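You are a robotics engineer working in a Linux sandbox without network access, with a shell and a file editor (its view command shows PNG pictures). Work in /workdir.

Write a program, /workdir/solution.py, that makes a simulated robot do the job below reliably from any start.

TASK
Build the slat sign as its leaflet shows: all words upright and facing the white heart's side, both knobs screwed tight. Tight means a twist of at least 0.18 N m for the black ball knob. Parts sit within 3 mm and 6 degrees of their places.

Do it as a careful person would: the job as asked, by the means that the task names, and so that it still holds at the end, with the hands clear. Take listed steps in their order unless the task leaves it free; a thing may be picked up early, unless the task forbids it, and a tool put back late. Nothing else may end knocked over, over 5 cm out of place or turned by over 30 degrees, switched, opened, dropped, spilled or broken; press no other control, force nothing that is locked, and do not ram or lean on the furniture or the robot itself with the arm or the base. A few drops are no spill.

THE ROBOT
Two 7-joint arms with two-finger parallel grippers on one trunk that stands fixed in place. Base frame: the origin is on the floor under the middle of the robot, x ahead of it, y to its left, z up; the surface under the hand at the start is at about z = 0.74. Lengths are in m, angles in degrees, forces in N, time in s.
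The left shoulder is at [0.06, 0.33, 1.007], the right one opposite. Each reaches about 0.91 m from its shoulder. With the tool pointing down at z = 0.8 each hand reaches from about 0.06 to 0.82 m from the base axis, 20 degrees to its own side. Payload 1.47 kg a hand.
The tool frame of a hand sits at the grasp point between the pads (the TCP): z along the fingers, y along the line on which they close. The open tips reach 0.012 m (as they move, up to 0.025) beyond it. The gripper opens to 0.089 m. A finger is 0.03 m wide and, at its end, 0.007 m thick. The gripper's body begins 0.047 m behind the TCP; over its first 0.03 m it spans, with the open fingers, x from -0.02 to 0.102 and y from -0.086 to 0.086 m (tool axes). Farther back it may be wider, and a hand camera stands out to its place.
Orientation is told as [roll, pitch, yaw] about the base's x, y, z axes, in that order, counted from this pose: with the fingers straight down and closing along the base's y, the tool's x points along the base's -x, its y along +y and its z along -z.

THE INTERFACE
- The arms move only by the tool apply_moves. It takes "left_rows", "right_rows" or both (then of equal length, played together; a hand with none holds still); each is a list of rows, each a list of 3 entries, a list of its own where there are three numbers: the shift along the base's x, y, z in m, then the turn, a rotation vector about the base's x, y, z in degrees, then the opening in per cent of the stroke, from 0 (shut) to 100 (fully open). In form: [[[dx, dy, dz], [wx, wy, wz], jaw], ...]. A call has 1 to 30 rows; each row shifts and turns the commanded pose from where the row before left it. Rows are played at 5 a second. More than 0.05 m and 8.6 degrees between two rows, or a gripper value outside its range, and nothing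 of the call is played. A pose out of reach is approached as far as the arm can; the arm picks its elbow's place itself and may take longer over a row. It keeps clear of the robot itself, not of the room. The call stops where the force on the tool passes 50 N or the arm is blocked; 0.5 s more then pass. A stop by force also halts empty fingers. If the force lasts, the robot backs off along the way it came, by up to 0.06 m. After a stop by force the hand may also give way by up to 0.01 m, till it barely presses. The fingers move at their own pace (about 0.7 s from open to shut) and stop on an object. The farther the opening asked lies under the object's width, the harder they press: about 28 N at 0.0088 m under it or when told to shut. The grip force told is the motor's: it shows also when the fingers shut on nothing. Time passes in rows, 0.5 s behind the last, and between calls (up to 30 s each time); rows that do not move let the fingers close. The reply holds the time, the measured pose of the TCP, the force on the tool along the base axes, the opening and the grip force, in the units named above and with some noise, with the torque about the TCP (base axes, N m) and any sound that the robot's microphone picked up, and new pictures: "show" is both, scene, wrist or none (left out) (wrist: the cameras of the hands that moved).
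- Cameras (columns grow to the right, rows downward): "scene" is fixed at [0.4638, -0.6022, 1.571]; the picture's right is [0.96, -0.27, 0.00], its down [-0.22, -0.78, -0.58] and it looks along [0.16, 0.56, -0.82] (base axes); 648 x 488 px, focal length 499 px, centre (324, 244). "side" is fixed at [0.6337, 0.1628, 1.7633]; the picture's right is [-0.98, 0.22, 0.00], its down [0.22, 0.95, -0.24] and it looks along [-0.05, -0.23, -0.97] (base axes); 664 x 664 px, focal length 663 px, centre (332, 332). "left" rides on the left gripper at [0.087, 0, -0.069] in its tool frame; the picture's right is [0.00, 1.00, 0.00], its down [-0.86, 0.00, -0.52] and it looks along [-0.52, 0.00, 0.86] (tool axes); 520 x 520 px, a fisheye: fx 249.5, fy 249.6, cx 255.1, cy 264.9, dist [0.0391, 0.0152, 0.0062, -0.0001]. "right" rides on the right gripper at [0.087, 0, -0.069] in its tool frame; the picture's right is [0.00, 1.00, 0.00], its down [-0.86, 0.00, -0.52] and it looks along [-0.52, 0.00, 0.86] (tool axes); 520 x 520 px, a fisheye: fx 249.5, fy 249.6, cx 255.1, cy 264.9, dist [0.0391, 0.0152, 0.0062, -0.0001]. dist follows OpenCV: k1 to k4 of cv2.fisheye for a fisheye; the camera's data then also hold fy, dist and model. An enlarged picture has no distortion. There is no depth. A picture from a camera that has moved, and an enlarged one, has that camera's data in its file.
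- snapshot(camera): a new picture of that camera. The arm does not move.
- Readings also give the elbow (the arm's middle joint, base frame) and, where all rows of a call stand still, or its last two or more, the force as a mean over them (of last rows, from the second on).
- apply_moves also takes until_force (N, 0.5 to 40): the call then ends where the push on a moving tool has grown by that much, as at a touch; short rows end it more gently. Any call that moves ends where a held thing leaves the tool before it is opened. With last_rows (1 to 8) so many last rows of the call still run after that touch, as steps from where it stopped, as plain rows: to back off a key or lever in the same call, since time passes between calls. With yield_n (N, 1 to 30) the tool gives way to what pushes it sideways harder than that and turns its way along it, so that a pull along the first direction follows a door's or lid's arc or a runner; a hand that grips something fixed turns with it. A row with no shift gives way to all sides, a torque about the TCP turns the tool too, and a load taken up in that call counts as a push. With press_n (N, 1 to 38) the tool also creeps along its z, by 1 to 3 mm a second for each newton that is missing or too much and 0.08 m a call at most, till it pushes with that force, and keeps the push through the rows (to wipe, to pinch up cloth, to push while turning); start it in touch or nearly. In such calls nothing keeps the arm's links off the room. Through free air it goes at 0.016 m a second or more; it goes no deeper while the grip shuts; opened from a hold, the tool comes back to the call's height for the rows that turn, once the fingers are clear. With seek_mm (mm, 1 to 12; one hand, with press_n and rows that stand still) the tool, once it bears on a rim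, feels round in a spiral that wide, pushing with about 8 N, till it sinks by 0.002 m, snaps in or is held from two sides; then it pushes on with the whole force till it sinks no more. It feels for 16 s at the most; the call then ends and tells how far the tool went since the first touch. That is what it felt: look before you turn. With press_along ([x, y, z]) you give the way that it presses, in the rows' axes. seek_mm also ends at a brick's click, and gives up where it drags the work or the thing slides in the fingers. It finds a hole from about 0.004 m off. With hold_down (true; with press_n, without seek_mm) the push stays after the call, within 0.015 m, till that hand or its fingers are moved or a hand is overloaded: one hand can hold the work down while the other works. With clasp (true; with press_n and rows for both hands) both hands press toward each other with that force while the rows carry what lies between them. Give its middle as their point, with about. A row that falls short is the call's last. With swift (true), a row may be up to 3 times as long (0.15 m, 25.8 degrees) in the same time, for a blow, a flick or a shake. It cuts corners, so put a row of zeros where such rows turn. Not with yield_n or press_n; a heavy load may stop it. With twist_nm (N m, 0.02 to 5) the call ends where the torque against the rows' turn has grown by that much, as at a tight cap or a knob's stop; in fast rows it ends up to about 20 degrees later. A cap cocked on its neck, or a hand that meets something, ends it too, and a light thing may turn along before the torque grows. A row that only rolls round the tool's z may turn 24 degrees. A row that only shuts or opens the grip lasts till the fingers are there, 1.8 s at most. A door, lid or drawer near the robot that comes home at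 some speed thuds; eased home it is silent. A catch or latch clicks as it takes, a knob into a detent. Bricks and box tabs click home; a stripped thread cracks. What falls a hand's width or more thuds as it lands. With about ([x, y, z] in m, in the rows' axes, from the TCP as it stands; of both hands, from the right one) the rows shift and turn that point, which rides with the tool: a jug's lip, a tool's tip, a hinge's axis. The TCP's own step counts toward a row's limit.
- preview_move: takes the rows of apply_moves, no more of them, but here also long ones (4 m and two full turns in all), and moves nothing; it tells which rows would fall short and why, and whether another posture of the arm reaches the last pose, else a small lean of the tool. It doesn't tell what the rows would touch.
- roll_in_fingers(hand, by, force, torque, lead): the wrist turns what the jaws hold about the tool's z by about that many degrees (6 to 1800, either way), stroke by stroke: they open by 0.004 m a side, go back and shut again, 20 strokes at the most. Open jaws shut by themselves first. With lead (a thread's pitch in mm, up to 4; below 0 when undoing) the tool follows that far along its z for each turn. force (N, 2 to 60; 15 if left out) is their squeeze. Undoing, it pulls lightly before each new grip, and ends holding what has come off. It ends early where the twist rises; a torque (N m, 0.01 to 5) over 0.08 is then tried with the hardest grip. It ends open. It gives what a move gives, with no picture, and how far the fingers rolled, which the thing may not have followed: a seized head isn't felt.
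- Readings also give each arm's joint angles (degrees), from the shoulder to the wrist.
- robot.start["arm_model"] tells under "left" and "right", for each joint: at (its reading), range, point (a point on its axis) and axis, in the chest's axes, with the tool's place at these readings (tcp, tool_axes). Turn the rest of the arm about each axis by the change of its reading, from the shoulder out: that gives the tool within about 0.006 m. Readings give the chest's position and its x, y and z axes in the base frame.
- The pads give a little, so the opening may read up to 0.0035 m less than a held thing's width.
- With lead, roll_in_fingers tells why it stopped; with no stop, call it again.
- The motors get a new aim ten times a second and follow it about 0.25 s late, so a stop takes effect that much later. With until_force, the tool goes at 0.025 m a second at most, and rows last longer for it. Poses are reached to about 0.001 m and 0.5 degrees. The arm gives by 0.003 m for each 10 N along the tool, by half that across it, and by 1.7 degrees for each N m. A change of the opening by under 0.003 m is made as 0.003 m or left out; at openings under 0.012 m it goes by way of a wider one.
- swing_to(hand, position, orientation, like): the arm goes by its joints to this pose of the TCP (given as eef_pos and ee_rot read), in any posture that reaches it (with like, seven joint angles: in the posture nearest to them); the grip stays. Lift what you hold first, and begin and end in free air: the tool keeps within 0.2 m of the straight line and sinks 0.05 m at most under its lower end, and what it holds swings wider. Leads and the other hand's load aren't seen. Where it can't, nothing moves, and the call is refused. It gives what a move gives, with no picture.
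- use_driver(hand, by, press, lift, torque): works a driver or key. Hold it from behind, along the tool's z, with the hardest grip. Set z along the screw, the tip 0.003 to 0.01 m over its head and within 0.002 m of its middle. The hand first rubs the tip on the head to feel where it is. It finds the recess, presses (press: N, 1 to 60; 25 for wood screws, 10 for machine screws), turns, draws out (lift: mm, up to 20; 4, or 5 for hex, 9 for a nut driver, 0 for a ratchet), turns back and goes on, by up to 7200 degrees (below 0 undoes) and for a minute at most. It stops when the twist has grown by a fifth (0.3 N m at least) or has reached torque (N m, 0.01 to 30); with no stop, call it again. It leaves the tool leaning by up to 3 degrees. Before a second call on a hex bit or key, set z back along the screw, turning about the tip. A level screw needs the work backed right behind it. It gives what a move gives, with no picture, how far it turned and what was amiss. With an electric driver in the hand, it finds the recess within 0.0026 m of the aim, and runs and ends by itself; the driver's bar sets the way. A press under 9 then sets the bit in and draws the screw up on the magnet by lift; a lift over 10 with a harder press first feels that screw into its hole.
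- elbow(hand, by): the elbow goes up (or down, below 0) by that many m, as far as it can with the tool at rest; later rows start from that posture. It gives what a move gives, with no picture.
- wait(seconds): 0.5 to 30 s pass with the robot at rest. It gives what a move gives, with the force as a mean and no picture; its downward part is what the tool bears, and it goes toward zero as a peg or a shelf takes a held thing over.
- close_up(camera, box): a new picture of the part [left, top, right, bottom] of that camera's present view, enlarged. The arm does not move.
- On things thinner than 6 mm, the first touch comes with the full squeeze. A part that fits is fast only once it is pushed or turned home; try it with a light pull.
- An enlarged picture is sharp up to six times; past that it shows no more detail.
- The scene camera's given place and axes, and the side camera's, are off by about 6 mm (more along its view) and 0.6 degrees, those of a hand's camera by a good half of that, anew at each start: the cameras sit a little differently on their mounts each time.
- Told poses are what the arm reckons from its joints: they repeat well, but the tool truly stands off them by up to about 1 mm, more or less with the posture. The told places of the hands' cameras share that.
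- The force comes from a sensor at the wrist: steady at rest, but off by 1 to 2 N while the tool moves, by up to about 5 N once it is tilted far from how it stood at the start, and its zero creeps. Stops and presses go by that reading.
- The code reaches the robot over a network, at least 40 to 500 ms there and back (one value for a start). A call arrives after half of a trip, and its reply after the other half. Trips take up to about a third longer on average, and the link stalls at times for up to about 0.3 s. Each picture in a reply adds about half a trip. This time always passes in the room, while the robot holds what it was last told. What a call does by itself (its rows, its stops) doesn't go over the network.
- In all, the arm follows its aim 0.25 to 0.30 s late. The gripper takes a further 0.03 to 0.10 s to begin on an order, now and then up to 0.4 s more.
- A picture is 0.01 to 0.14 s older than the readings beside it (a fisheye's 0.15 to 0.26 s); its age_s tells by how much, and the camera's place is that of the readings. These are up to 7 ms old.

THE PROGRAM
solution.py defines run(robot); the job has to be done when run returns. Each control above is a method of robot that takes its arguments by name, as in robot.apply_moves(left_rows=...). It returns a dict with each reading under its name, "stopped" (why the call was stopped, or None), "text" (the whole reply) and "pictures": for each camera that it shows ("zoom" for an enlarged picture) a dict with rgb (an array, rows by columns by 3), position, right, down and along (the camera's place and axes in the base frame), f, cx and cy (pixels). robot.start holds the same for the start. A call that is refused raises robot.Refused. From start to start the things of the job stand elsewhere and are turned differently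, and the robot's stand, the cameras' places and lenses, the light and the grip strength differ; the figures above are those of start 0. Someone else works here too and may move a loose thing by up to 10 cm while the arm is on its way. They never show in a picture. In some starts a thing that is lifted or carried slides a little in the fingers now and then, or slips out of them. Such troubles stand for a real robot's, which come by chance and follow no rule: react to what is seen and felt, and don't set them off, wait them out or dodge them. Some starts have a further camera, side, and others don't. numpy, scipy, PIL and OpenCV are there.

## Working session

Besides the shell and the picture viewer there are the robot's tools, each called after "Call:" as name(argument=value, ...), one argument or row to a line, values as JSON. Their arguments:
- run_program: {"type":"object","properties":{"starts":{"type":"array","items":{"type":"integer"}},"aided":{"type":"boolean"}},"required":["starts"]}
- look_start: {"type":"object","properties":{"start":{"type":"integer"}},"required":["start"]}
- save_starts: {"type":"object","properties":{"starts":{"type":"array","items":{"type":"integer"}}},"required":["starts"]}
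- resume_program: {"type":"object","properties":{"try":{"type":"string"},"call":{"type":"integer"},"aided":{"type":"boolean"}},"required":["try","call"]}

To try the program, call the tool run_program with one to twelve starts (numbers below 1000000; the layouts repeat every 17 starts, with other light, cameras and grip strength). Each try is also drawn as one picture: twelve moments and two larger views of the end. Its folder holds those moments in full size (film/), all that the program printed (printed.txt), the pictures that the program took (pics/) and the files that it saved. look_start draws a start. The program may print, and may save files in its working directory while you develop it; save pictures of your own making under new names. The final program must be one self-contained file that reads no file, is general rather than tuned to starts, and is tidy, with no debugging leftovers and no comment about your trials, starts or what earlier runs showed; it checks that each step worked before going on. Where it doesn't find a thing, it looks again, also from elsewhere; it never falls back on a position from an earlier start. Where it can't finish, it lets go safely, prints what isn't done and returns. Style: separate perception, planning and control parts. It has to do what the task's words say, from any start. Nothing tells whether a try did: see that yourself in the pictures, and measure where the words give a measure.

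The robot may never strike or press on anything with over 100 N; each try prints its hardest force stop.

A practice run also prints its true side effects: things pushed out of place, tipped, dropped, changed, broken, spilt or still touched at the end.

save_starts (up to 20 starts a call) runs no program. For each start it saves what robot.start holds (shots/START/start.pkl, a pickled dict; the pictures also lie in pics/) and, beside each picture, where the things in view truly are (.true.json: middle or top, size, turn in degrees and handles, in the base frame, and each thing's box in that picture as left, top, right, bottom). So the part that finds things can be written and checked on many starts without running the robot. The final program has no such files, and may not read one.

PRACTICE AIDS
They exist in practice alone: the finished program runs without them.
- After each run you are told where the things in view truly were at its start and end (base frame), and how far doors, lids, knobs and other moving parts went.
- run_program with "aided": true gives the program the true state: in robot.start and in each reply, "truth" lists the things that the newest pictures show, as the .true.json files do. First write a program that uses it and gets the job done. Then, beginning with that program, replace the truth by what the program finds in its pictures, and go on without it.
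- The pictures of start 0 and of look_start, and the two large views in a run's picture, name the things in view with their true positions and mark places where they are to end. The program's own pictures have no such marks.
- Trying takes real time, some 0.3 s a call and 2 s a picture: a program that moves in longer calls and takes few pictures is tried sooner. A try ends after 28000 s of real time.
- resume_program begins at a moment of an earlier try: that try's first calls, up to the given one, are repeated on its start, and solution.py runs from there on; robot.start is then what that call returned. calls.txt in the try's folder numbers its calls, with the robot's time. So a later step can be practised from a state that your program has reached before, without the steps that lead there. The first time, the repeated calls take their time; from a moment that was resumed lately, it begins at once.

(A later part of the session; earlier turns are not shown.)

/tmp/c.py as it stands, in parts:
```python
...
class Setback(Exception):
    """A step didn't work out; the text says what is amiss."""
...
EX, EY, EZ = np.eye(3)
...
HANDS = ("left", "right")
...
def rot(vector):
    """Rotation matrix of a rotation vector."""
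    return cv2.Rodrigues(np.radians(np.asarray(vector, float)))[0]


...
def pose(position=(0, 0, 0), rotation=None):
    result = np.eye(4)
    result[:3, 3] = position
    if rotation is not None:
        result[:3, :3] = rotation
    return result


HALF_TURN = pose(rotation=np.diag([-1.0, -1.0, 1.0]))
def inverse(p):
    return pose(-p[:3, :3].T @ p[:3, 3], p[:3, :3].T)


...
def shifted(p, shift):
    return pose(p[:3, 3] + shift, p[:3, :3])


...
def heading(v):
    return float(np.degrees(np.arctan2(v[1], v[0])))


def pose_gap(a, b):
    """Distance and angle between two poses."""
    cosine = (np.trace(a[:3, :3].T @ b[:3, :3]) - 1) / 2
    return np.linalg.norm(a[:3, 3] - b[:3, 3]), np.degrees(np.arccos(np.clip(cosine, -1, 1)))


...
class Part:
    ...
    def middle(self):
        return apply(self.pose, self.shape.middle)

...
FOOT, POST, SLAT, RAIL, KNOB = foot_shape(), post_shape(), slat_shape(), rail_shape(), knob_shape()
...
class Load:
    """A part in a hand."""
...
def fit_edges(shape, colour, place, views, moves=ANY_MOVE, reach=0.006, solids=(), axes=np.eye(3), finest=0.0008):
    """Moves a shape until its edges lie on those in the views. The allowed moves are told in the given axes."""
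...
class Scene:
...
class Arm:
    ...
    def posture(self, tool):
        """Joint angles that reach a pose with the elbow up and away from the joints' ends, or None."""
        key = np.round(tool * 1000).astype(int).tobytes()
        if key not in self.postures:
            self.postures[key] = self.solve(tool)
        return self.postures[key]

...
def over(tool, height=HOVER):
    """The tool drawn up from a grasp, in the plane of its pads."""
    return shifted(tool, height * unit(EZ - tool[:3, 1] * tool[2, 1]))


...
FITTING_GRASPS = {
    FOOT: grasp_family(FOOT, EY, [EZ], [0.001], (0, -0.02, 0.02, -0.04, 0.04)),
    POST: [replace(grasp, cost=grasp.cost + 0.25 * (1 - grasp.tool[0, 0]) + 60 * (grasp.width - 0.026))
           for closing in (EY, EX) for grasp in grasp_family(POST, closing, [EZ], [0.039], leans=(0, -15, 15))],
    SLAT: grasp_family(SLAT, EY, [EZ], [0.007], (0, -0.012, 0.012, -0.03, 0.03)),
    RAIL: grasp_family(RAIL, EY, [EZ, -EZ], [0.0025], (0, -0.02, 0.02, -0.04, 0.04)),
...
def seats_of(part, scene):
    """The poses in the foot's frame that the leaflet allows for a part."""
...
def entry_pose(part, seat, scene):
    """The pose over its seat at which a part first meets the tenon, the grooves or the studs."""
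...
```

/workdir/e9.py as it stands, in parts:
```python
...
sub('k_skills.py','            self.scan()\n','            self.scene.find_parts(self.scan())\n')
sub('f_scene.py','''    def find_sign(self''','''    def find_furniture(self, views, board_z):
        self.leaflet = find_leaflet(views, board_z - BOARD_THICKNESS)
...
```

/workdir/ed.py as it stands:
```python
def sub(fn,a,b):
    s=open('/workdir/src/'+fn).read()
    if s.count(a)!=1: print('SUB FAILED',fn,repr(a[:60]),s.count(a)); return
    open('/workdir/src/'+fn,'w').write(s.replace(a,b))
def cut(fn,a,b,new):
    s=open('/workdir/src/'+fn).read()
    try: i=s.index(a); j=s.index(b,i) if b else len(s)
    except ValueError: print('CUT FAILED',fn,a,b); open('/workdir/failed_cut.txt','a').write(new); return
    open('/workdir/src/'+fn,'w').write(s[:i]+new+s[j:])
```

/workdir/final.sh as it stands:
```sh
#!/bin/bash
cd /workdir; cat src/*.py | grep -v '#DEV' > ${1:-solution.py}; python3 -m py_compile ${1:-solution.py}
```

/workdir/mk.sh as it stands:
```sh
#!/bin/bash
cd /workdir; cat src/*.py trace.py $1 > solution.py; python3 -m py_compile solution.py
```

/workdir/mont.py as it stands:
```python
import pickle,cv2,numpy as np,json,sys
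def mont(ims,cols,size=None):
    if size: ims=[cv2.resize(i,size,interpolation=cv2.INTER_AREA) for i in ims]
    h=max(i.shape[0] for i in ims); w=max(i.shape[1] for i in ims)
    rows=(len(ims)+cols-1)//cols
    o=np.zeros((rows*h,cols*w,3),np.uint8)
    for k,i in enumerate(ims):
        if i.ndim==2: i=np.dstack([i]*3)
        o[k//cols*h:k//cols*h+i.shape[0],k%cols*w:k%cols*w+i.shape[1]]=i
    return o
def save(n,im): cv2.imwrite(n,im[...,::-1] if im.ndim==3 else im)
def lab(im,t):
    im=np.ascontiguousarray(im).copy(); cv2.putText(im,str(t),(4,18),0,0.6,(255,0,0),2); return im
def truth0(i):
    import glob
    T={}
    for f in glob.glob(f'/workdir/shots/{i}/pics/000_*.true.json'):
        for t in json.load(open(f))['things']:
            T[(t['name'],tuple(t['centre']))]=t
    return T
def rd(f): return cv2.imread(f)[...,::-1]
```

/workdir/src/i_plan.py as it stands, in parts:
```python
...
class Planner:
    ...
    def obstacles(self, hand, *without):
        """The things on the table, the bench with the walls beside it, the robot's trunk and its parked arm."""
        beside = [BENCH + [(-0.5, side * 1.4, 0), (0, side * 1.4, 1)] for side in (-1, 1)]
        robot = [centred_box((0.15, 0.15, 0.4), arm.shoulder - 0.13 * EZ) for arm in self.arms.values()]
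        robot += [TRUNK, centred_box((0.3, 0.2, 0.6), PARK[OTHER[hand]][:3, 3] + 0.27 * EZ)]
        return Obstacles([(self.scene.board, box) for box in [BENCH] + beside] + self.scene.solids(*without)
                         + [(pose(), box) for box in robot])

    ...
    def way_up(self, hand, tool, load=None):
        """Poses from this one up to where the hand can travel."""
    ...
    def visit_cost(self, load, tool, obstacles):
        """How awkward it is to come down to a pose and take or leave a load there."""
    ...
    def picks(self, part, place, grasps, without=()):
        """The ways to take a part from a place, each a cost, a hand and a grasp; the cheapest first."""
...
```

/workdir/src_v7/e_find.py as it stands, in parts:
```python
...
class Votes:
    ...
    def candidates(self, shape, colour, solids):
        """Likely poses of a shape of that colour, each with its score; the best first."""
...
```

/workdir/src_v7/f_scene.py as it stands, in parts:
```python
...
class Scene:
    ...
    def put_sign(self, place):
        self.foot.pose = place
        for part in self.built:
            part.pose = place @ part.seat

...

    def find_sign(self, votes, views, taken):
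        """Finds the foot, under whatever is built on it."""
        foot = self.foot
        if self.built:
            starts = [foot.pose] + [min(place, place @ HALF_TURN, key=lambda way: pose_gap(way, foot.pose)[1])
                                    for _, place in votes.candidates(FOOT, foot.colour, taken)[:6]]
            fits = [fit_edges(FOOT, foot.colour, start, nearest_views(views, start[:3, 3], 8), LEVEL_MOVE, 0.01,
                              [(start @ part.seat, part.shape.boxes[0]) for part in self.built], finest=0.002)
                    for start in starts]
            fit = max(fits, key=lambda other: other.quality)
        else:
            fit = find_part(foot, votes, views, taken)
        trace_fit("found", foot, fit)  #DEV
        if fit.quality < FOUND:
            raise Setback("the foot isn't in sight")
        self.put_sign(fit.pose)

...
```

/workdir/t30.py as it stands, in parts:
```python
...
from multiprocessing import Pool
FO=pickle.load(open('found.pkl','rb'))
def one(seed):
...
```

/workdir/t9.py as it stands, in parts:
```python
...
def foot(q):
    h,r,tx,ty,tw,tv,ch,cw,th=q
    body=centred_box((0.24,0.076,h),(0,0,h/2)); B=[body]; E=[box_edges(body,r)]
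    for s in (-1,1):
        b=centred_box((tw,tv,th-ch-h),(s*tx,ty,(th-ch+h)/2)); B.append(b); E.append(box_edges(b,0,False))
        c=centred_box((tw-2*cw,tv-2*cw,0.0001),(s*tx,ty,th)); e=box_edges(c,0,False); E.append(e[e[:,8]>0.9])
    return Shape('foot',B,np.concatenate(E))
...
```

```bash
cd /workdir && cat > t50.py <<'EOF'
from dev import *
FO=pickle.load(open('found.pkl','rb'))
print(list(FO))
k=[k for k in FO if int(re.findall(r'\d+',str(k))[-1])%17==13][0] if (re:=__import__('re')) else 0
S=Scene(); S.board,S.leaflet,PP=FO[k]
for p,P in zip(S.parts,PP): p.pose=P
S.foot.pose=pose((0.568,-0.052,S.foot.pose[2,3]),rot(EZ*-16))
Pl=Planner(S,ARMS)
part=min(S.posts,key=lambda p:-p.middle[1]); print(part.middle,heading(part.pose[:3,0]))
obst={h:Pl.obstacles(h,part) for h in HANDS}
R=[]
for pc,h,g in Pl.picks(part,part.pose,FITTING_GRASPS[POST]):
    load=Load(h,part,inverse(g.tool),g.width)
    for seat in seats_of(part,S):
        entry=entry_pose(part,seat,S); depth=min(entry[2,3]-(S.foot.pose@seat)[2,3],.03)
        tool=shifted(entry,-EZ*depth)@g.tool
        c=Pl.visit_cost(load,tool,obst[h])
        w=Pl.way_up(h,over(tool),load)
        q=ARMS[h].posture(tool)
        R.append((pc+c,h,FITTING_GRASPS[POST].index(g),round(pc,2),round(c,2),entry[:2,3].round(2),round(np.linalg.norm((w[-1]-w[0])[:2,3]),3),None if q is None else q.round()))
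for r in sorted(R,key=lambda r:r[0])[:30]: print(r)
EOF
python3 t50.py
```

```text
[3, 5, 7, 9, 13, 15, 4, 6, 8, 11, 14, 16]
[0.5982736  0.06255828 0.81306438] -55.04657977058137
(0.13993288216368208, 'left', 1, 0.14, 0.0, array([ 0.48, -0.03]), 0.0, array([ 41.,  19.,   0., 105.,  -0.,  56.,  25.]))
(0.2635448360947566, 'left', 3, 0.26, 0.0, array([ 0.48, -0.03]), 0.0, array([ 42.,  11.,  -0., 120., -11.,  35.,  35.]))
(0.28096115079500145, 'right', 1, 0.28, 0.0, array([ 0.48, -0.03]), 0.0, array([ 36.,  13.,   0., 113.,  -0.,  53.,  52.]))
(0.5528866173696027, 'right', 5, 0.54, 0.01, array([ 0.48, -0.03]), 0.0, array([ 32.,  21.,   0., 102.,  12.,  68.,  42.]))
(0.5969457014425957, 'right', 3, 0.59, 0.0, array([ 0.48, -0.03]), 0.0, array([ 40.,   9.,  -0., 122., -19.,  42.,  69.]))
(0.7180616308925294, 'left', 5, 0.5, 0.22, array([ 0.48, -0.03]), 0.0, array([38., 30.,  0., 87.,  6., 77., 20.]))
(0.8124142886540817, 'left', 6, 0.75, 0.06, array([ 0.48, -0.03]), 0.0, array([ 40.,  19.,   0., 105.,  -0.,  56., 114.]))
(0.8705045944206478, 'left', 7, 0.87, 0.0, array([ 0.48, -0.03]), 0.0, array([ 41.,  19.,   0., 105.,  -0.,  56., -65.]))
(0.8855095706486715, 'right', 6, 0.89, 0.0, array([ 0.48, -0.03]), 0.0, array([ 36.,  13.,   0., 113.,  -0.,  53., -38.]))
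(0.9362047080596072, 'left', 11, 0.88, 0.06, array([ 0.48, -0.03]), 0.0, array([ 46.,  24.,  -0.,  97., -14.,  67., -54.]))
(0.9446714391519371, 'right', 5, 0.54, 0.4, array([ 0.66, -0.08]), 0.0, array([  25.,   31.,   -0.,   91.,  -13.,   48., -130.]))
(0.9471733139482914, 'right', 10, 0.94, 0.0, array([ 0.48, -0.03]), 0.0, array([ 33.,   7.,   0., 125.,  16.,  37., -53.]))
(0.9817305290715903, 'right', 1, 0.28, 0.7, array([ 0.66, -0.08]), 0.03, array([  23.,   40.,   -0.,   73.,   -0.,   67., -141.]))
(1.0328922079747458, 'right', 0, 0.78, 0.25, array([ 0.48, -0.03]), 0.0, array([  36.,   13.,   -0.,  113.,   -0.,   53., -128.]))
(1.0372641234491369, 'right', 0, 0.78, 0.26, array([ 0.66, -0.08]), 0.03, array([23., 40.,  0., 73., -0., 67., 39.]))
(1.1151921613011415, 'right', 4, 1.02, 0.09, array([ 0.66, -0.08]), 0.0, array([ 25.,  31.,  -0.,  91., -13.,  48.,  50.]))
(1.1200053878034117, 'right', 2, 1.08, 0.04, array([ 0.48, -0.03]), 0.0, array([  40.,    9.,   -0.,  122.,  -19.,   42., -111.]))
(1.1325324136208477, 'left', 10, 0.87, 0.26, array([ 0.48, -0.03]), 0.0, array([ 46.,  24.,  -0.,  97., -14.,  67., 126.]))
(1.1336306408221695, 'left', 8, 1.13, 0.0, array([ 0.48, -0.03]), 0.0, array([ 36.,  16.,   0., 111.,  19.,  49.,  98.]))
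(1.3660966113604458, 'left', 9, 1.36, 0.0, array([ 0.48, -0.03]), 0.0, array([ 36.,  16.,   0., 111.,  19.,  49., -82.]))
(1.4074029895588245, 'right', 6, 0.89, 0.52, array([ 0.66, -0.08]), 0.03, array([ 23.,  40.,   0.,  73.,  -0.,  67., 129.]))
(1.4105949322761362, 'right', 4, 1.02, 0.39, array([ 0.48, -0.03]), 0.0, array([  32.,   21.,    0.,  102.,   12.,   68., -138.]))
(1.5065150583172373, 'left', 5, 0.5, 1.01, array([ 0.66, -0.08]), 0.03, array([  36.,   45.,   -0.,   68.,   -6.,   53., -157.]))
(1.7180937552150204, 'left', 2, 1.2, 0.52, array([ 0.48, -0.03]), 0.0, array([  42.,   11.,   -0.,  120.,  -11.,   35., -145.]))
(1.8723354699812744, 'left', 0, 1.23, 0.65, array([ 0.48, -0.03]), 0.0, array([  40.,   19.,   -0.,  105.,   -0.,   56., -156.]))
(1.9124336623135445, 'left', 10, 0.87, 1.04, array([ 0.66, -0.08]), 0.08, array([ 30.,  61.,   0.,  39.,  15.,  77., -79.]))
(1.9235187084258847, 'right', 2, 1.08, 0.85, array([ 0.66, -0.08]), 0.12, array([19., 58.,  0., 40.,  9., 94., 35.]))
(1.9247717883975215, 'left', 11, 0.88, 1.05, array([ 0.66, -0.08]), 0.08, array([ 30.,  61.,   0.,  39.,  15.,  78., 101.]))
(1.9333753246878738, 'right', 3, 0.59, 1.34, array([ 0.66, -0.08]), 0.12, array([  19.,   58.,    0.,   40.,    9.,   94., -145.]))
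(1.9473330222984744, 'left', 4, 1.62, 0.33, array([ 0.66, -0.08]), 0.03, array([36., 45., -0., 68., -6., 53., 23.]))
```

```bash
cd /workdir && python3 - <<'EOF'
from ed import *
cut('f_scene.py','''    def find_sign(self''','''            fits = [fit_edges(FOOT''','''    def as_before(self, place):
        """Of the two ways round that the foot can lie in a place, the one nearer to how it lay."""
        return place if self.foot.pose is None or pose_gap(place, self.foot.pose)[1] < 90 else place @ HALF_TURN

    def find_sign(self, votes, views, taken):
        """Finds the foot, under whatever is built on it."""
        foot = self.foot
        if self.built:
            starts = [foot.pose] + [self.as_before(way) for _, way in votes.candidates(FOOT, foot.colour, taken)[:6]]
''')
sub('f_scene.py','''            raise Setback("the foot isn't in sight")
        self.put_sign(fit.pose)''','''            raise Setback("the foot isn't in sight")
        self.put_sign(self.as_before(fit.pose))''')
EOF
sed -n 40,66p src/f_scene.py; cat src/e_find.py src/e_orient.py
```

```text
    def find_furniture(self, views, board_z):
        self.leaflet = find_leaflet(views, board_z - BOARD_THICKNESS)
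        self.board = find_board(views, board_z)

    def as_before(self, place):
        """Of the two ways round that the foot can lie in a place, the one nearer to how it lay."""
        return place if self.foot.pose is None or pose_gap(place, self.foot.pose)[1] < 90 else place @ HALF_TURN

    def find_sign(self, votes, views, taken):
        """Finds the foot, under whatever is built on it."""
        foot = self.foot
        if self.built:
            starts = [foot.pose] + [self.as_before(way) for _, way in votes.candidates(FOOT, foot.colour, taken)[:6]]
            fits = [fit_edges(FOOT, foot.colour, start, nearest_views(views, start[:3, 3], 8), LEVEL_MOVE, 0.01,
                              [(start @ part.seat, part.shape.boxes[0]) for part in self.built], finest=0.002)
                    for start in starts]
            fit = max(fits, key=lambda other: other.quality)
        else:
            fit = find_part(foot, votes, views, taken)
        trace_fit("found", foot, fit)  #DEV
        if fit.quality < FOUND:
            raise Setback("the foot isn't in sight")
        self.put_sign(self.as_before(fit.pose))

    def find_parts(self, views):
        """Finds the sign and all loose parts anew."""
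        votes = Votes(views, self.board)
# ======================================================================================
# Perception: finding things on the table
# ======================================================================================

CELL = 0.003
PART_COLOURS = ("brown", "green", "white", "black")
RESTING = {FOOT: [(0, 0, 0)],
           POST: [(0, 0, 0), (0, 90, 0), (120 / 3 ** 0.5,) * 3, (0, 60, 0), (0, 45, 0), (0, 30, 0)],
           SLAT: [(0, 0, 0), (90, 0, 0), (0, 90, 0), (0, 20, 0), (0, 45, 0)],
           RAIL: [(0, 0, 0), (90, 0, 0), (0, 12, 0), (0, 35, 0)],
           KNOB: [(0, 0, 0)]}  # turns into the ways in which a part may stand, lie or lean


def nearest_views(views, point, count):
    seeing = [view for view in views if view.sees(point[None])[0]]
    return sorted(seeing, key=lambda view: np.linalg.norm(view.position - point))[:count]


def colour_share(views, colour, points):
    """For each point, the share of the views that show the colour there."""
    votes, weights = 0.0, 0.5
    for view in views:
        pixels = view.project(points)
        seen = read_pixels(view.clear, pixels).astype(float)
        votes, weights = votes + seen * read_pixels(view.colour(colour), pixels) / 255, weights + seen
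    return votes / weights


def find_board(views, height):
    grid = level_grid(height, CELL)
    labels, _ = ndimage.label(ndimage.binary_opening(colour_share(views, "blue", grid) > 0.5, iterations=2))
    sizes = np.bincount(labels.ravel())
    corners = cv2.boxPoints(cv2.minAreaRect(grid[(labels > 0) & (sizes[labels] > 1500)][:, :2].astype(np.float32)))
    across = min(corners[1] - corners[0], corners[2] - corners[1], key=np.linalg.norm)
    rough = pose(np.r_[corners.mean(axis=0), height], rot(EZ * heading(across)))
    board = fit_edges(BOARD, "blue", rough, views, SLIDE, reach=0.012, finest=0.002).pose
    pegs = np.mean(BOARD.boxes[1:], axis=1)
    return min(board, board @ HALF_TURN, key=lambda place: colour_share(views, "blue", apply(place, pegs)).mean())


def find_leaflet(views, table_z):
    """Finds the leaflet by its lower edge: white paper above, none on the table before it or to its sides."""
    grid = level_grid(table_z, CELL)
    paper, ground = (colour_share(views, "white", grid + EZ * up).astype(np.float32) for up in (0.005, 0.0))
    along = np.linspace(-0.2, 0.2, 21)
    inside = np.c_[np.full(21, 0.003), along]
    outside = np.r_[inside - (0.012, 0), [(x, y) for x in (0.003, 0.01) for y in (-0.23, -0.22, 0.22, 0.23)]]
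    seeds = np.argwhere(paper > 0.5)[::2]
    guesses = []
    for yaw in np.arange(-60, 60, 1.5):
        high, low = (read_pixels(image, (seeds[:, None] + spots @ rot(EZ * yaw)[:2, :2].T / CELL)[..., ::-1])
                     for image, spots in ((paper, inside), (ground, outside)))
        scores = high.mean(axis=1) - low.mean(axis=1)
        place = pose(grid[tuple(seeds[scores.argmax()])], rot(EZ * yaw) @ rot(EY * LEAFLET_LEAN))
        guesses.append((scores.max(), place))
    rough = max(guesses, key=lambda guess: guess[0])[1]
    return fit_edges(LEAFLET, "white", rough, views, SLIDE, reach=0.015, finest=0.003).pose


class Votes:
    """For each cell of the space over the table, the share of the views that show each colour there."""

    def __init__(self, views, board):
        self.board, self.table_z = board, board[2, 3] - BOARD_THICKNESS
        ground = level_grid(self.table_z + CELL / 2, CELL)
        rows, columns = np.array(ground.shape[:2]) // 8
        coarse = ground[:8 * rows:8, :8 * columns:8] + 3.5 * CELL * (EX + EY)
        self.origin = ground[0, 0]
        self.shares = np.zeros((len(PART_COLOURS), 8 * rows, 8 * columns, 72), np.uint8)
        layers = []
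        for view in views:
            steep = view.rays(np.dstack(np.indices(view.clear.shape)[::-1])) @ view.pose[2, :3] < -0.5
            seen = view.clear * steep
            layers.append((view, seen, np.dstack([view.colour(name) * seen for name in PART_COLOURS])))
        for level in range(self.shares.shape[3]):
            votes = np.zeros((8 * rows, 8 * columns, len(PART_COLOURS)), np.uint16)
            count = np.zeros(votes.shape[:2], np.uint8)
            for view, seen, colours in layers:
                pixels = cv2.resize(view.project(coarse + EZ * CELL * level).astype(np.float32), None, fx=8, fy=8)
                votes += cv2.remap(colours, pixels, None, cv2.INTER_LINEAR)
                count += cv2.remap(seen, pixels, None, cv2.INTER_LINEAR)
            self.shares[..., level] = np.minimum(votes.transpose(2, 0, 1) / (count + np.float32(0.7)), 255)

    def unexplained(self, shares, solids):
        """A colour's shares without the cells of known solids, and the spots at which it stands out."""
        free = shares.copy()
        for level, layer in enumerate(np.moveaxis(free, 2, 0)):
            cells = np.argwhere(layer > 60)
            points = self.origin + CELL * np.c_[cells, np.full(len(cells), level)]
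            taken = box_distance(points, self.board, BENCH + [(-0.05, 0.08, 0), (0, -0.08, 1)]) > 0
            for place, box in solids:
                taken |= box_distance(points, place, box) < 0.003
            layer[tuple(cells[taken].T)] = 0
        neighbours = np.zeros((29, 29, 1))
        neighbours[::14, ::14] = 1 / 9
        surround = ndimage.correlate(shares, neighbours, np.int16, mode="nearest")
        return free, self.origin + CELL * np.argwhere(free > np.maximum(130, surround + 50))

    def remoteness(self, points):
        """0 over the board and close to it, 1 far from it."""
        return ramp(box_distance(points * (1, 1, 0) + EZ * self.table_z, self.board, BOARD.boxes[0]), 0.04, 0.12)

    def scores(self, shape, shares, free, middles, turns, order=1):
        """How well the shape is filled with a colour, and not flanked by it, at each middle with each turn."""
        half, inset = shape.size / 2, 0.0065 if shape is KNOB else 0.003
        inside = box_surface(inset - half, half - inset, 0.016)
        around = box_surface(inset - half - 0.011, half - inset + 0.011, 0.02)
        around = around[np.sum(np.abs(around) > half, axis=1) == 1]
        filled, flanked = (ndimage.map_coordinates(
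            volume, (middles[:, :, None] + turns @ spots.T - self.origin[:, None]).transpose(1, 0, 2) / CELL,
            order=order, mode="nearest") for volume, spots in ((free, inside), (shares, around)))
        sideways = 1.15 - np.abs(turns[:, 2]) @ (np.abs(around) > half).T
        contrast = (filled.mean(axis=1) - 0.9 * np.average(flanked, axis=1, weights=sideways)) / 255
        lowest = middles[:, 2] - np.abs(turns[:, 2]) @ half - self.table_z
        unsupported = np.abs(lowest - np.clip(lowest, -0.002, 0.035))
        return contrast * (1 - 0.2 * self.remoteness(middles)) - 30 * unsupported

    def candidates(self, shape, colour, solids):
        """Likely poses of a shape of that colour, each with its score; the best first."""
        shares = self.shares[PART_COLOURS.index(colour)]
        free, seeds = self.unexplained(shares, solids)
        if not len(seeds):
            return []
        score = functools.partial(self.scores, shape, shares, free)
        random = np.random.default_rng(0)
        seeds = seeds[np.argsort(random.random(len(seeds)) * (1 + 3 * self.remoteness(seeds)))[:1200]]
        tries = [rot(EZ * yaw) @ rot(rest) for rest in RESTING[shape]
                 for yaw in range(0, 1 if shape is KNOB else 360, 24)]
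        scores = np.array([score(seeds, np.tile(turn, (len(seeds), 1, 1)), order=0) for turn in tries])
        best = spread_out(seeds, scores.max(axis=0), 0.008, 80)
        middles, turns, scores = climb(shape, score, seeds[best], np.array(tries)[scores.argmax(axis=0)[best]], random)
        return [(scores[k], pose(middles[k] - turns[k] @ shape.middle, turns[k]))
                for k in spread_out(middles, scores, 0.02, 16) if scores[k] > max(0.15, 0.5 * scores.max())]


def climb(shape, score, middles, turns, random):
    """Betters poses of a shape by ever smaller random steps. Gives their middles, turns and scores."""
    scores = score(middles, turns)
    levers = np.sqrt(np.sum(shape.size ** 2) - shape.size ** 2) / 2
    may_turn = {KNOB: (0, 0, 0), FOOT: (0, 0, 1)}.get(shape, (1, 1, 1))
    for size in np.geomspace(0.01, 0.001, 160):
        steps = random.normal(0, size, (2, len(middles), 3)) * (random.random((2, len(middles), 3)) < 0.35)
        moved = middles + np.einsum("nij,nj->ni", turns, steps[0])
        swung = turns @ Rotation.from_rotvec(steps[1] * may_turn / levers).as_matrix()
        new = score(moved, swung)
        better = new > scores
        middles[better], turns[better], scores[better] = moved[better], swung[better], new[better]
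    return middles, turns, scores


def rolled(shape, place):
    """A rough pose, and others in which a long part is rolled about its length."""
    if shape in (FOOT, KNOB):
        return [place]
    length = np.eye(3)[shape.size.argmax()]
    up = place[2, :3] - length * (place[2, :3] @ length)
    rolls = [45, 90, 135]
    if np.linalg.norm(up) > 0.3:  # it lies, and most likely on one of its sides
        rolls = [np.degrees(np.arctan2(np.cross(side, up) @ length, side @ up)) for side in np.eye(3)[length == 0]]
    return [spun(shape, place, length * roll) for roll in [0] + rolls]


def find_part(part, votes, views, solids):
    """The best fit of a part among the places where its colour shows."""
    shape, best, best_merit = part.shape, Fit(None), 0.0
    moves = {FOOT: LEVEL_MOVE, KNOB: SHIFT}.get(shape, ANY_MOVE)
    votes.fits = []  #DEV
    for rank, (score, place) in enumerate(votes.candidates(shape, part.colour, solids)):
        if rank >= 4 and best.quality > 0.75:
            break
        near = nearest_views(views, apply(place, shape.middle), 6)
        for start in rolled(shape, place):
            fit = fit_edges(shape, part.colour, start, near, moves, 0.01, solids, finest=0.002)
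            apart = np.all([box_distance(apply(fit.pose, shape.surface), *solid) > 0 for solid in solids], axis=0)
            votes.fits.append(fit); fit.score = score * apart.mean()  #DEV
            merit = score * apart.mean() * fit.quality * fit.detail
            if merit > best_merit:
                best, best_merit = fit, merit
    return best


def spread_out(points, scores, distance, count):
    """The numbers of the best points, no two of them closer than the distance."""
    chosen, scores = [], scores.copy()
    while len(chosen) < count and np.isfinite(scores.max()):
        chosen.append(scores.argmax())
        scores[np.linalg.norm(points - points[chosen[-1]], axis=1) < distance] = -np.inf
    return chosen


# ======================================================================================
# Perception: which way round a part is
# ======================================================================================

WORDS = {  # the ink on each slat, in cells of 2 x 3 mm; the leaflet shows the slats in this order from below
    "brown": """
        ....................##..........................................
        ....................#.....................#.....................
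        ...................#................#....##.....................
        ..................##.....###..###...#...##...#..................
        .................##.##..##.#.##.##...##.#....#..................
        .................#..#..##...#..##....#.##....##.................
        ................##.##.##...##..#....#..#..##.##.................
        ...............##..##..#....#..#....#..##.#.##..................""",
    "green": """
        ................................................................
        ..##.##..###.##....###...##.##.#####.###.###.###.###..##.####...
        .##...#...##..##....##...#..##..#.##...#..##...#.##....#..##....
        ###.......##.###...#.##.....##....##.#....##.##..##....#..##....
        ###..###..#####....#.###....##....##.#....##.#...##....#..##....
        .##..###..##.##...#...##....##....##...#..##.....##....#..##...#
        ..##.##...##..##..#...###...##....##..##..##......##..#...##..##
        ................................................................""",
    "white": """
        ..#............................................#........##......
        ..#............................................#....#...##......
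        .##................................................##...##......
        .##..##...#..##..###.#..#..#.....#.#...#..##.#.#...##...###.##..
        .##...#..##..#...##....#..##.......#...#...#...#...#....##..##..
        .##..##..##......##....##..........#...#...#..##...#....##..##..
        .#...##..##...#..##....##.........##..##..#...##...#....#...##..
        .#...###..####...#......###........###.###.....##..###..#...##..""",
    "black": """
        ...##.###.....###....######.##.#####.#####.#########.####.###...
        ..##...##.....###....##.###..##.###...###...###...##..###..###..
        .###....#......###...#..###..#..###...###...###....#..###..###..
        ####.........##.###.....###.....###.#.###...######....###.###...
        ####..####...#..###.....###.....###...###...######....###.##....
        .###...###..##.#.###....###.....###...###...###....#..###.###...
        .###...##...#....###....###.....###...###...###...##..###..###..
        ...##.###..###...####...####...####...####.###..####..####..###.""",
}
LEGIBLE = 0.5  # the least match of a word that is believed
HEART = np.array([0, -0.021, FOOT_HEIGHT])


def spun(shape, place, vector):
    """The pose of a shape that is turned about its middle, in its own axes."""
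    return turned(place, place[:3, :3] @ vector, apply(place, shape.middle))


def levelled(shape, place, tolerance):
    """The pose with the shape's most upright axis set plumb, if that moves no corner beyond the tolerance."""
    axis = place[:3, 2 if shape is KNOB else np.abs(place[2, :3]).argmax()]
    up = EZ * np.sign(axis[2])
    level = turned(place, unit(np.cross(axis, up)) * angle_between(axis, up), apply(place, shape.middle))
    return level if np.abs(apply(level - place, shape.corners)).max() < tolerance else place


def facing(view, point, normal):
    return unit(view.position - point) @ normal


def strokes(image):
    """A picture of a word without its shading."""
    return (cv2.GaussianBlur(image, (0, 0), 0.7) - cv2.blur(image, (25, 1))).ravel()


def word_match(colour, place, views, solids):
    """How well the front of a slat at about this pose shows its word, up to 1."""
    ink = np.array([[cell == "#" for cell in row] for row in WORDS[colour].split()], float)
    ink = strokes(cv2.resize(-ink if colour == "white" else ink, (128, 24)))
    x, z = np.meshgrid(np.linspace(-0.0635, 0.0635, 128), np.linspace(0.0115, -0.0115, 24))
    front = np.dstack([x, np.full_like(x, -SLAT.size[1] / 2), z]).reshape(-1, 3)
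    fronting = [view for view in views if facing(view, place[:3, 3], -place[:3, 1]) > 0.15]
    best = 0.0
    for view, along, up in itertools.product(fronting, np.linspace(-0.003, 0.003, 7), (-0.0015, 0, 0.0015)):
        points = apply(place, front + (along, 0, up))
        seen = view.sees(points) & ~hidden(points, view.position, solids)
        if seen.mean() > 0.4:
            shown = strokes(view.sample(view.rgb, points)[:, 2].reshape(x.shape).astype(float))[seen]
            best = max(best, np.cov(shown, ink[seen])[0, 1] / (np.hypot(shown.std(), 1.5) * ink[seen].std() + 1e-6))
    return best


def hole_evidence(place, views):
    """Above 0 where the views show a knob's dark hole at this pose, below 0 where they miss it."""
    spokes = np.array([rot(EZ * angle) @ EX for angle in range(0, 360, 20)])
    hole, base = (apply(place, spokes * radius - EZ * KNOB_WAIST) for radius in (0.0012, 0.006))
    darker = [np.median(view.sample(view.rgb, hole)) < 0.72 * np.median(view.sample(view.rgb, base))
              for view in views if facing(view, hole[0], -place[:3, 2]) > 0.4]
    return 2 * np.mean(darker) - 1 if darker else 0.0


def orient_foot(part, views, solids):
    def heart_brightness(place):
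        return np.median([view.sample(view.rgb, apply(place, [HEART]))[0, 2] for view in views])

    return max(part.pose, part.pose @ HALF_TURN, key=heart_brightness), True


def orient_post(part, views, solids):
    tries = [spun(POST, spun(POST, part.pose, EX * flip), EZ * spin) for flip in (0, 180) for spin in (0, 90, 180, 270)]
    fits = [fit_edges(POST, part.colour, place, views, reach=0.005, solids=solids)
            for place in tries if place[2, 2] > -0.5]
    print("post variants", np.sort([fit.evidence for fit in fits])[::-1][:3])  #DEV
    return max(fits, key=lambda fit: fit.evidence).pose, True


def orient_slat(part, views, solids):
    tries = [spun(SLAT, part.pose, turn) for turn in 180 * np.eye(4, 3)]
    matches = [word_match(part.colour, place, views, solids) for place in tries]
    print("word matches", np.round(matches, 2))  #DEV
    if max(matches) > LEGIBLE:
        return tries[np.argmax(matches)], True
    return max(tries, key=lambda place: 0.1 * place[2, 2]
               - max(facing(view, place[:3, 3], -place[:3, 1]) for view in views)), False


def orient_knob(part, views, solids):
    def merit(fit):
        alone = [fit_edges(KNOB, part.colour, fit.pose, [view], SHIFT, 0.001, solids).detail for view in views]
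        return np.mean(alone) + 0.15 * hole_evidence(fit.pose, views)

    tries = [pose(part.middle, rot(EZ * yaw) @ rot(EY * tilt))
             for tilt in (0, 35, 90, 135, 180) for yaw in range(0, 360 if tilt % 180 else 1, 45)]
    fits = [fit_edges(KNOB, part.colour, place, views, reach=0.002, solids=solids) for place in tries]
    _b = sorted([(round(merit(f), 2), round(angle_between(f.pose[:3, 2], EZ)), tuple(f.pose[:3, 2])) for f in fits])[::-1]; print("knob variants", _b[0][:2], [b[:2] for b in _b if angle_between(b[2], _b[0][2]) > 20][:2])  #DEV
    return max(fits, key=merit).pose, True


def fit_load(load, view, margin):
    """Fits a part in the fingers. That it has slid is believed if that fits better by the margin."""
    shape, place, axes = load.part.shape, view.tool @ load.pose, view.tool[:3, :3]
    end_on = load.width < 0.015  # a slat that shows only its thin side doesn't show a tilt
    moves = {KNOB: SHIFT, POST: ANY_MOVE}.get(shape, LEVEL_MOVE if end_on else BETWEEN_PADS)
    starts = [(place, [move for move in moves if move not in fixed], 0.002) for fixed in ((0, 2, 4), (4,), ())]
    starts += [(shifted(turned(place, axes[:, 1] * tilt, view.tool[:3, 3]), -EZ * drop), moves, 0.004)
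               for drop in np.arange(-0.005, 0.03, 0.005) for tilt in ((0, -6, 6) if 4 in moves else (0,))]
    fits = [fit_edges(shape, load.part.colour, start, [view], free, reach, axes=axes) for start, free, reach in starts]
    print("      evidence", np.round([f.detail for f in fits], 2)[:3], round(max(f.detail for f in fits), 2))  #DEV

    def merit(fit):
        distance, angle = pose_gap(fit.pose, place)
        return fit.detail + margin * (fit is fits[0]) - 10 * min(distance, 0.012) - 0.04 * min(angle, 4)

    best = max(fits, key=merit)
    return best if best.detail + margin > 0.45 and (best.fill > 0.65 or not end_on) else None


def examine(part, views, solids):
    """Fits a part to close views of it. Gives the fit, and whether it is sure which way round the part is."""
    moves = SHIFT if part.shape is KNOB else ANY_MOVE
    rough = max((fit_edges(part.shape, part.colour, part.pose, views, moves, reach, solids) for reach in (0.005, 0.02)),
                key=lambda fit: fit.quality)
    if rough.fill < 0.5:
        return rough, False
    orient = {FOOT: orient_foot, POST: orient_post, SLAT: orient_slat, KNOB: orient_knob}.get(part.shape)
    place, sure = orient(replace(part, pose=rough.pose), views, solids) if orient else (rough.pose, True)
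    level = levelled(part.shape, place, 0.004 if part.shape is KNOB else 0.002)
    moves = ANY_MOVE if level is place else LEVEL_MOVE
    return fit_edges(part.shape, part.colour, level, views, moves, 0.0015, solids), sure
```

```bash
cd /workdir && ./mk.sh && rm -rf src_v8 && cp -r src src_v8 && ./final.sh final_v8.py && awk 'length>120' final_v8.py; df -h /workdir | tail -1
```

```text
/dev/vda        252G   16G   67G  19% /
```

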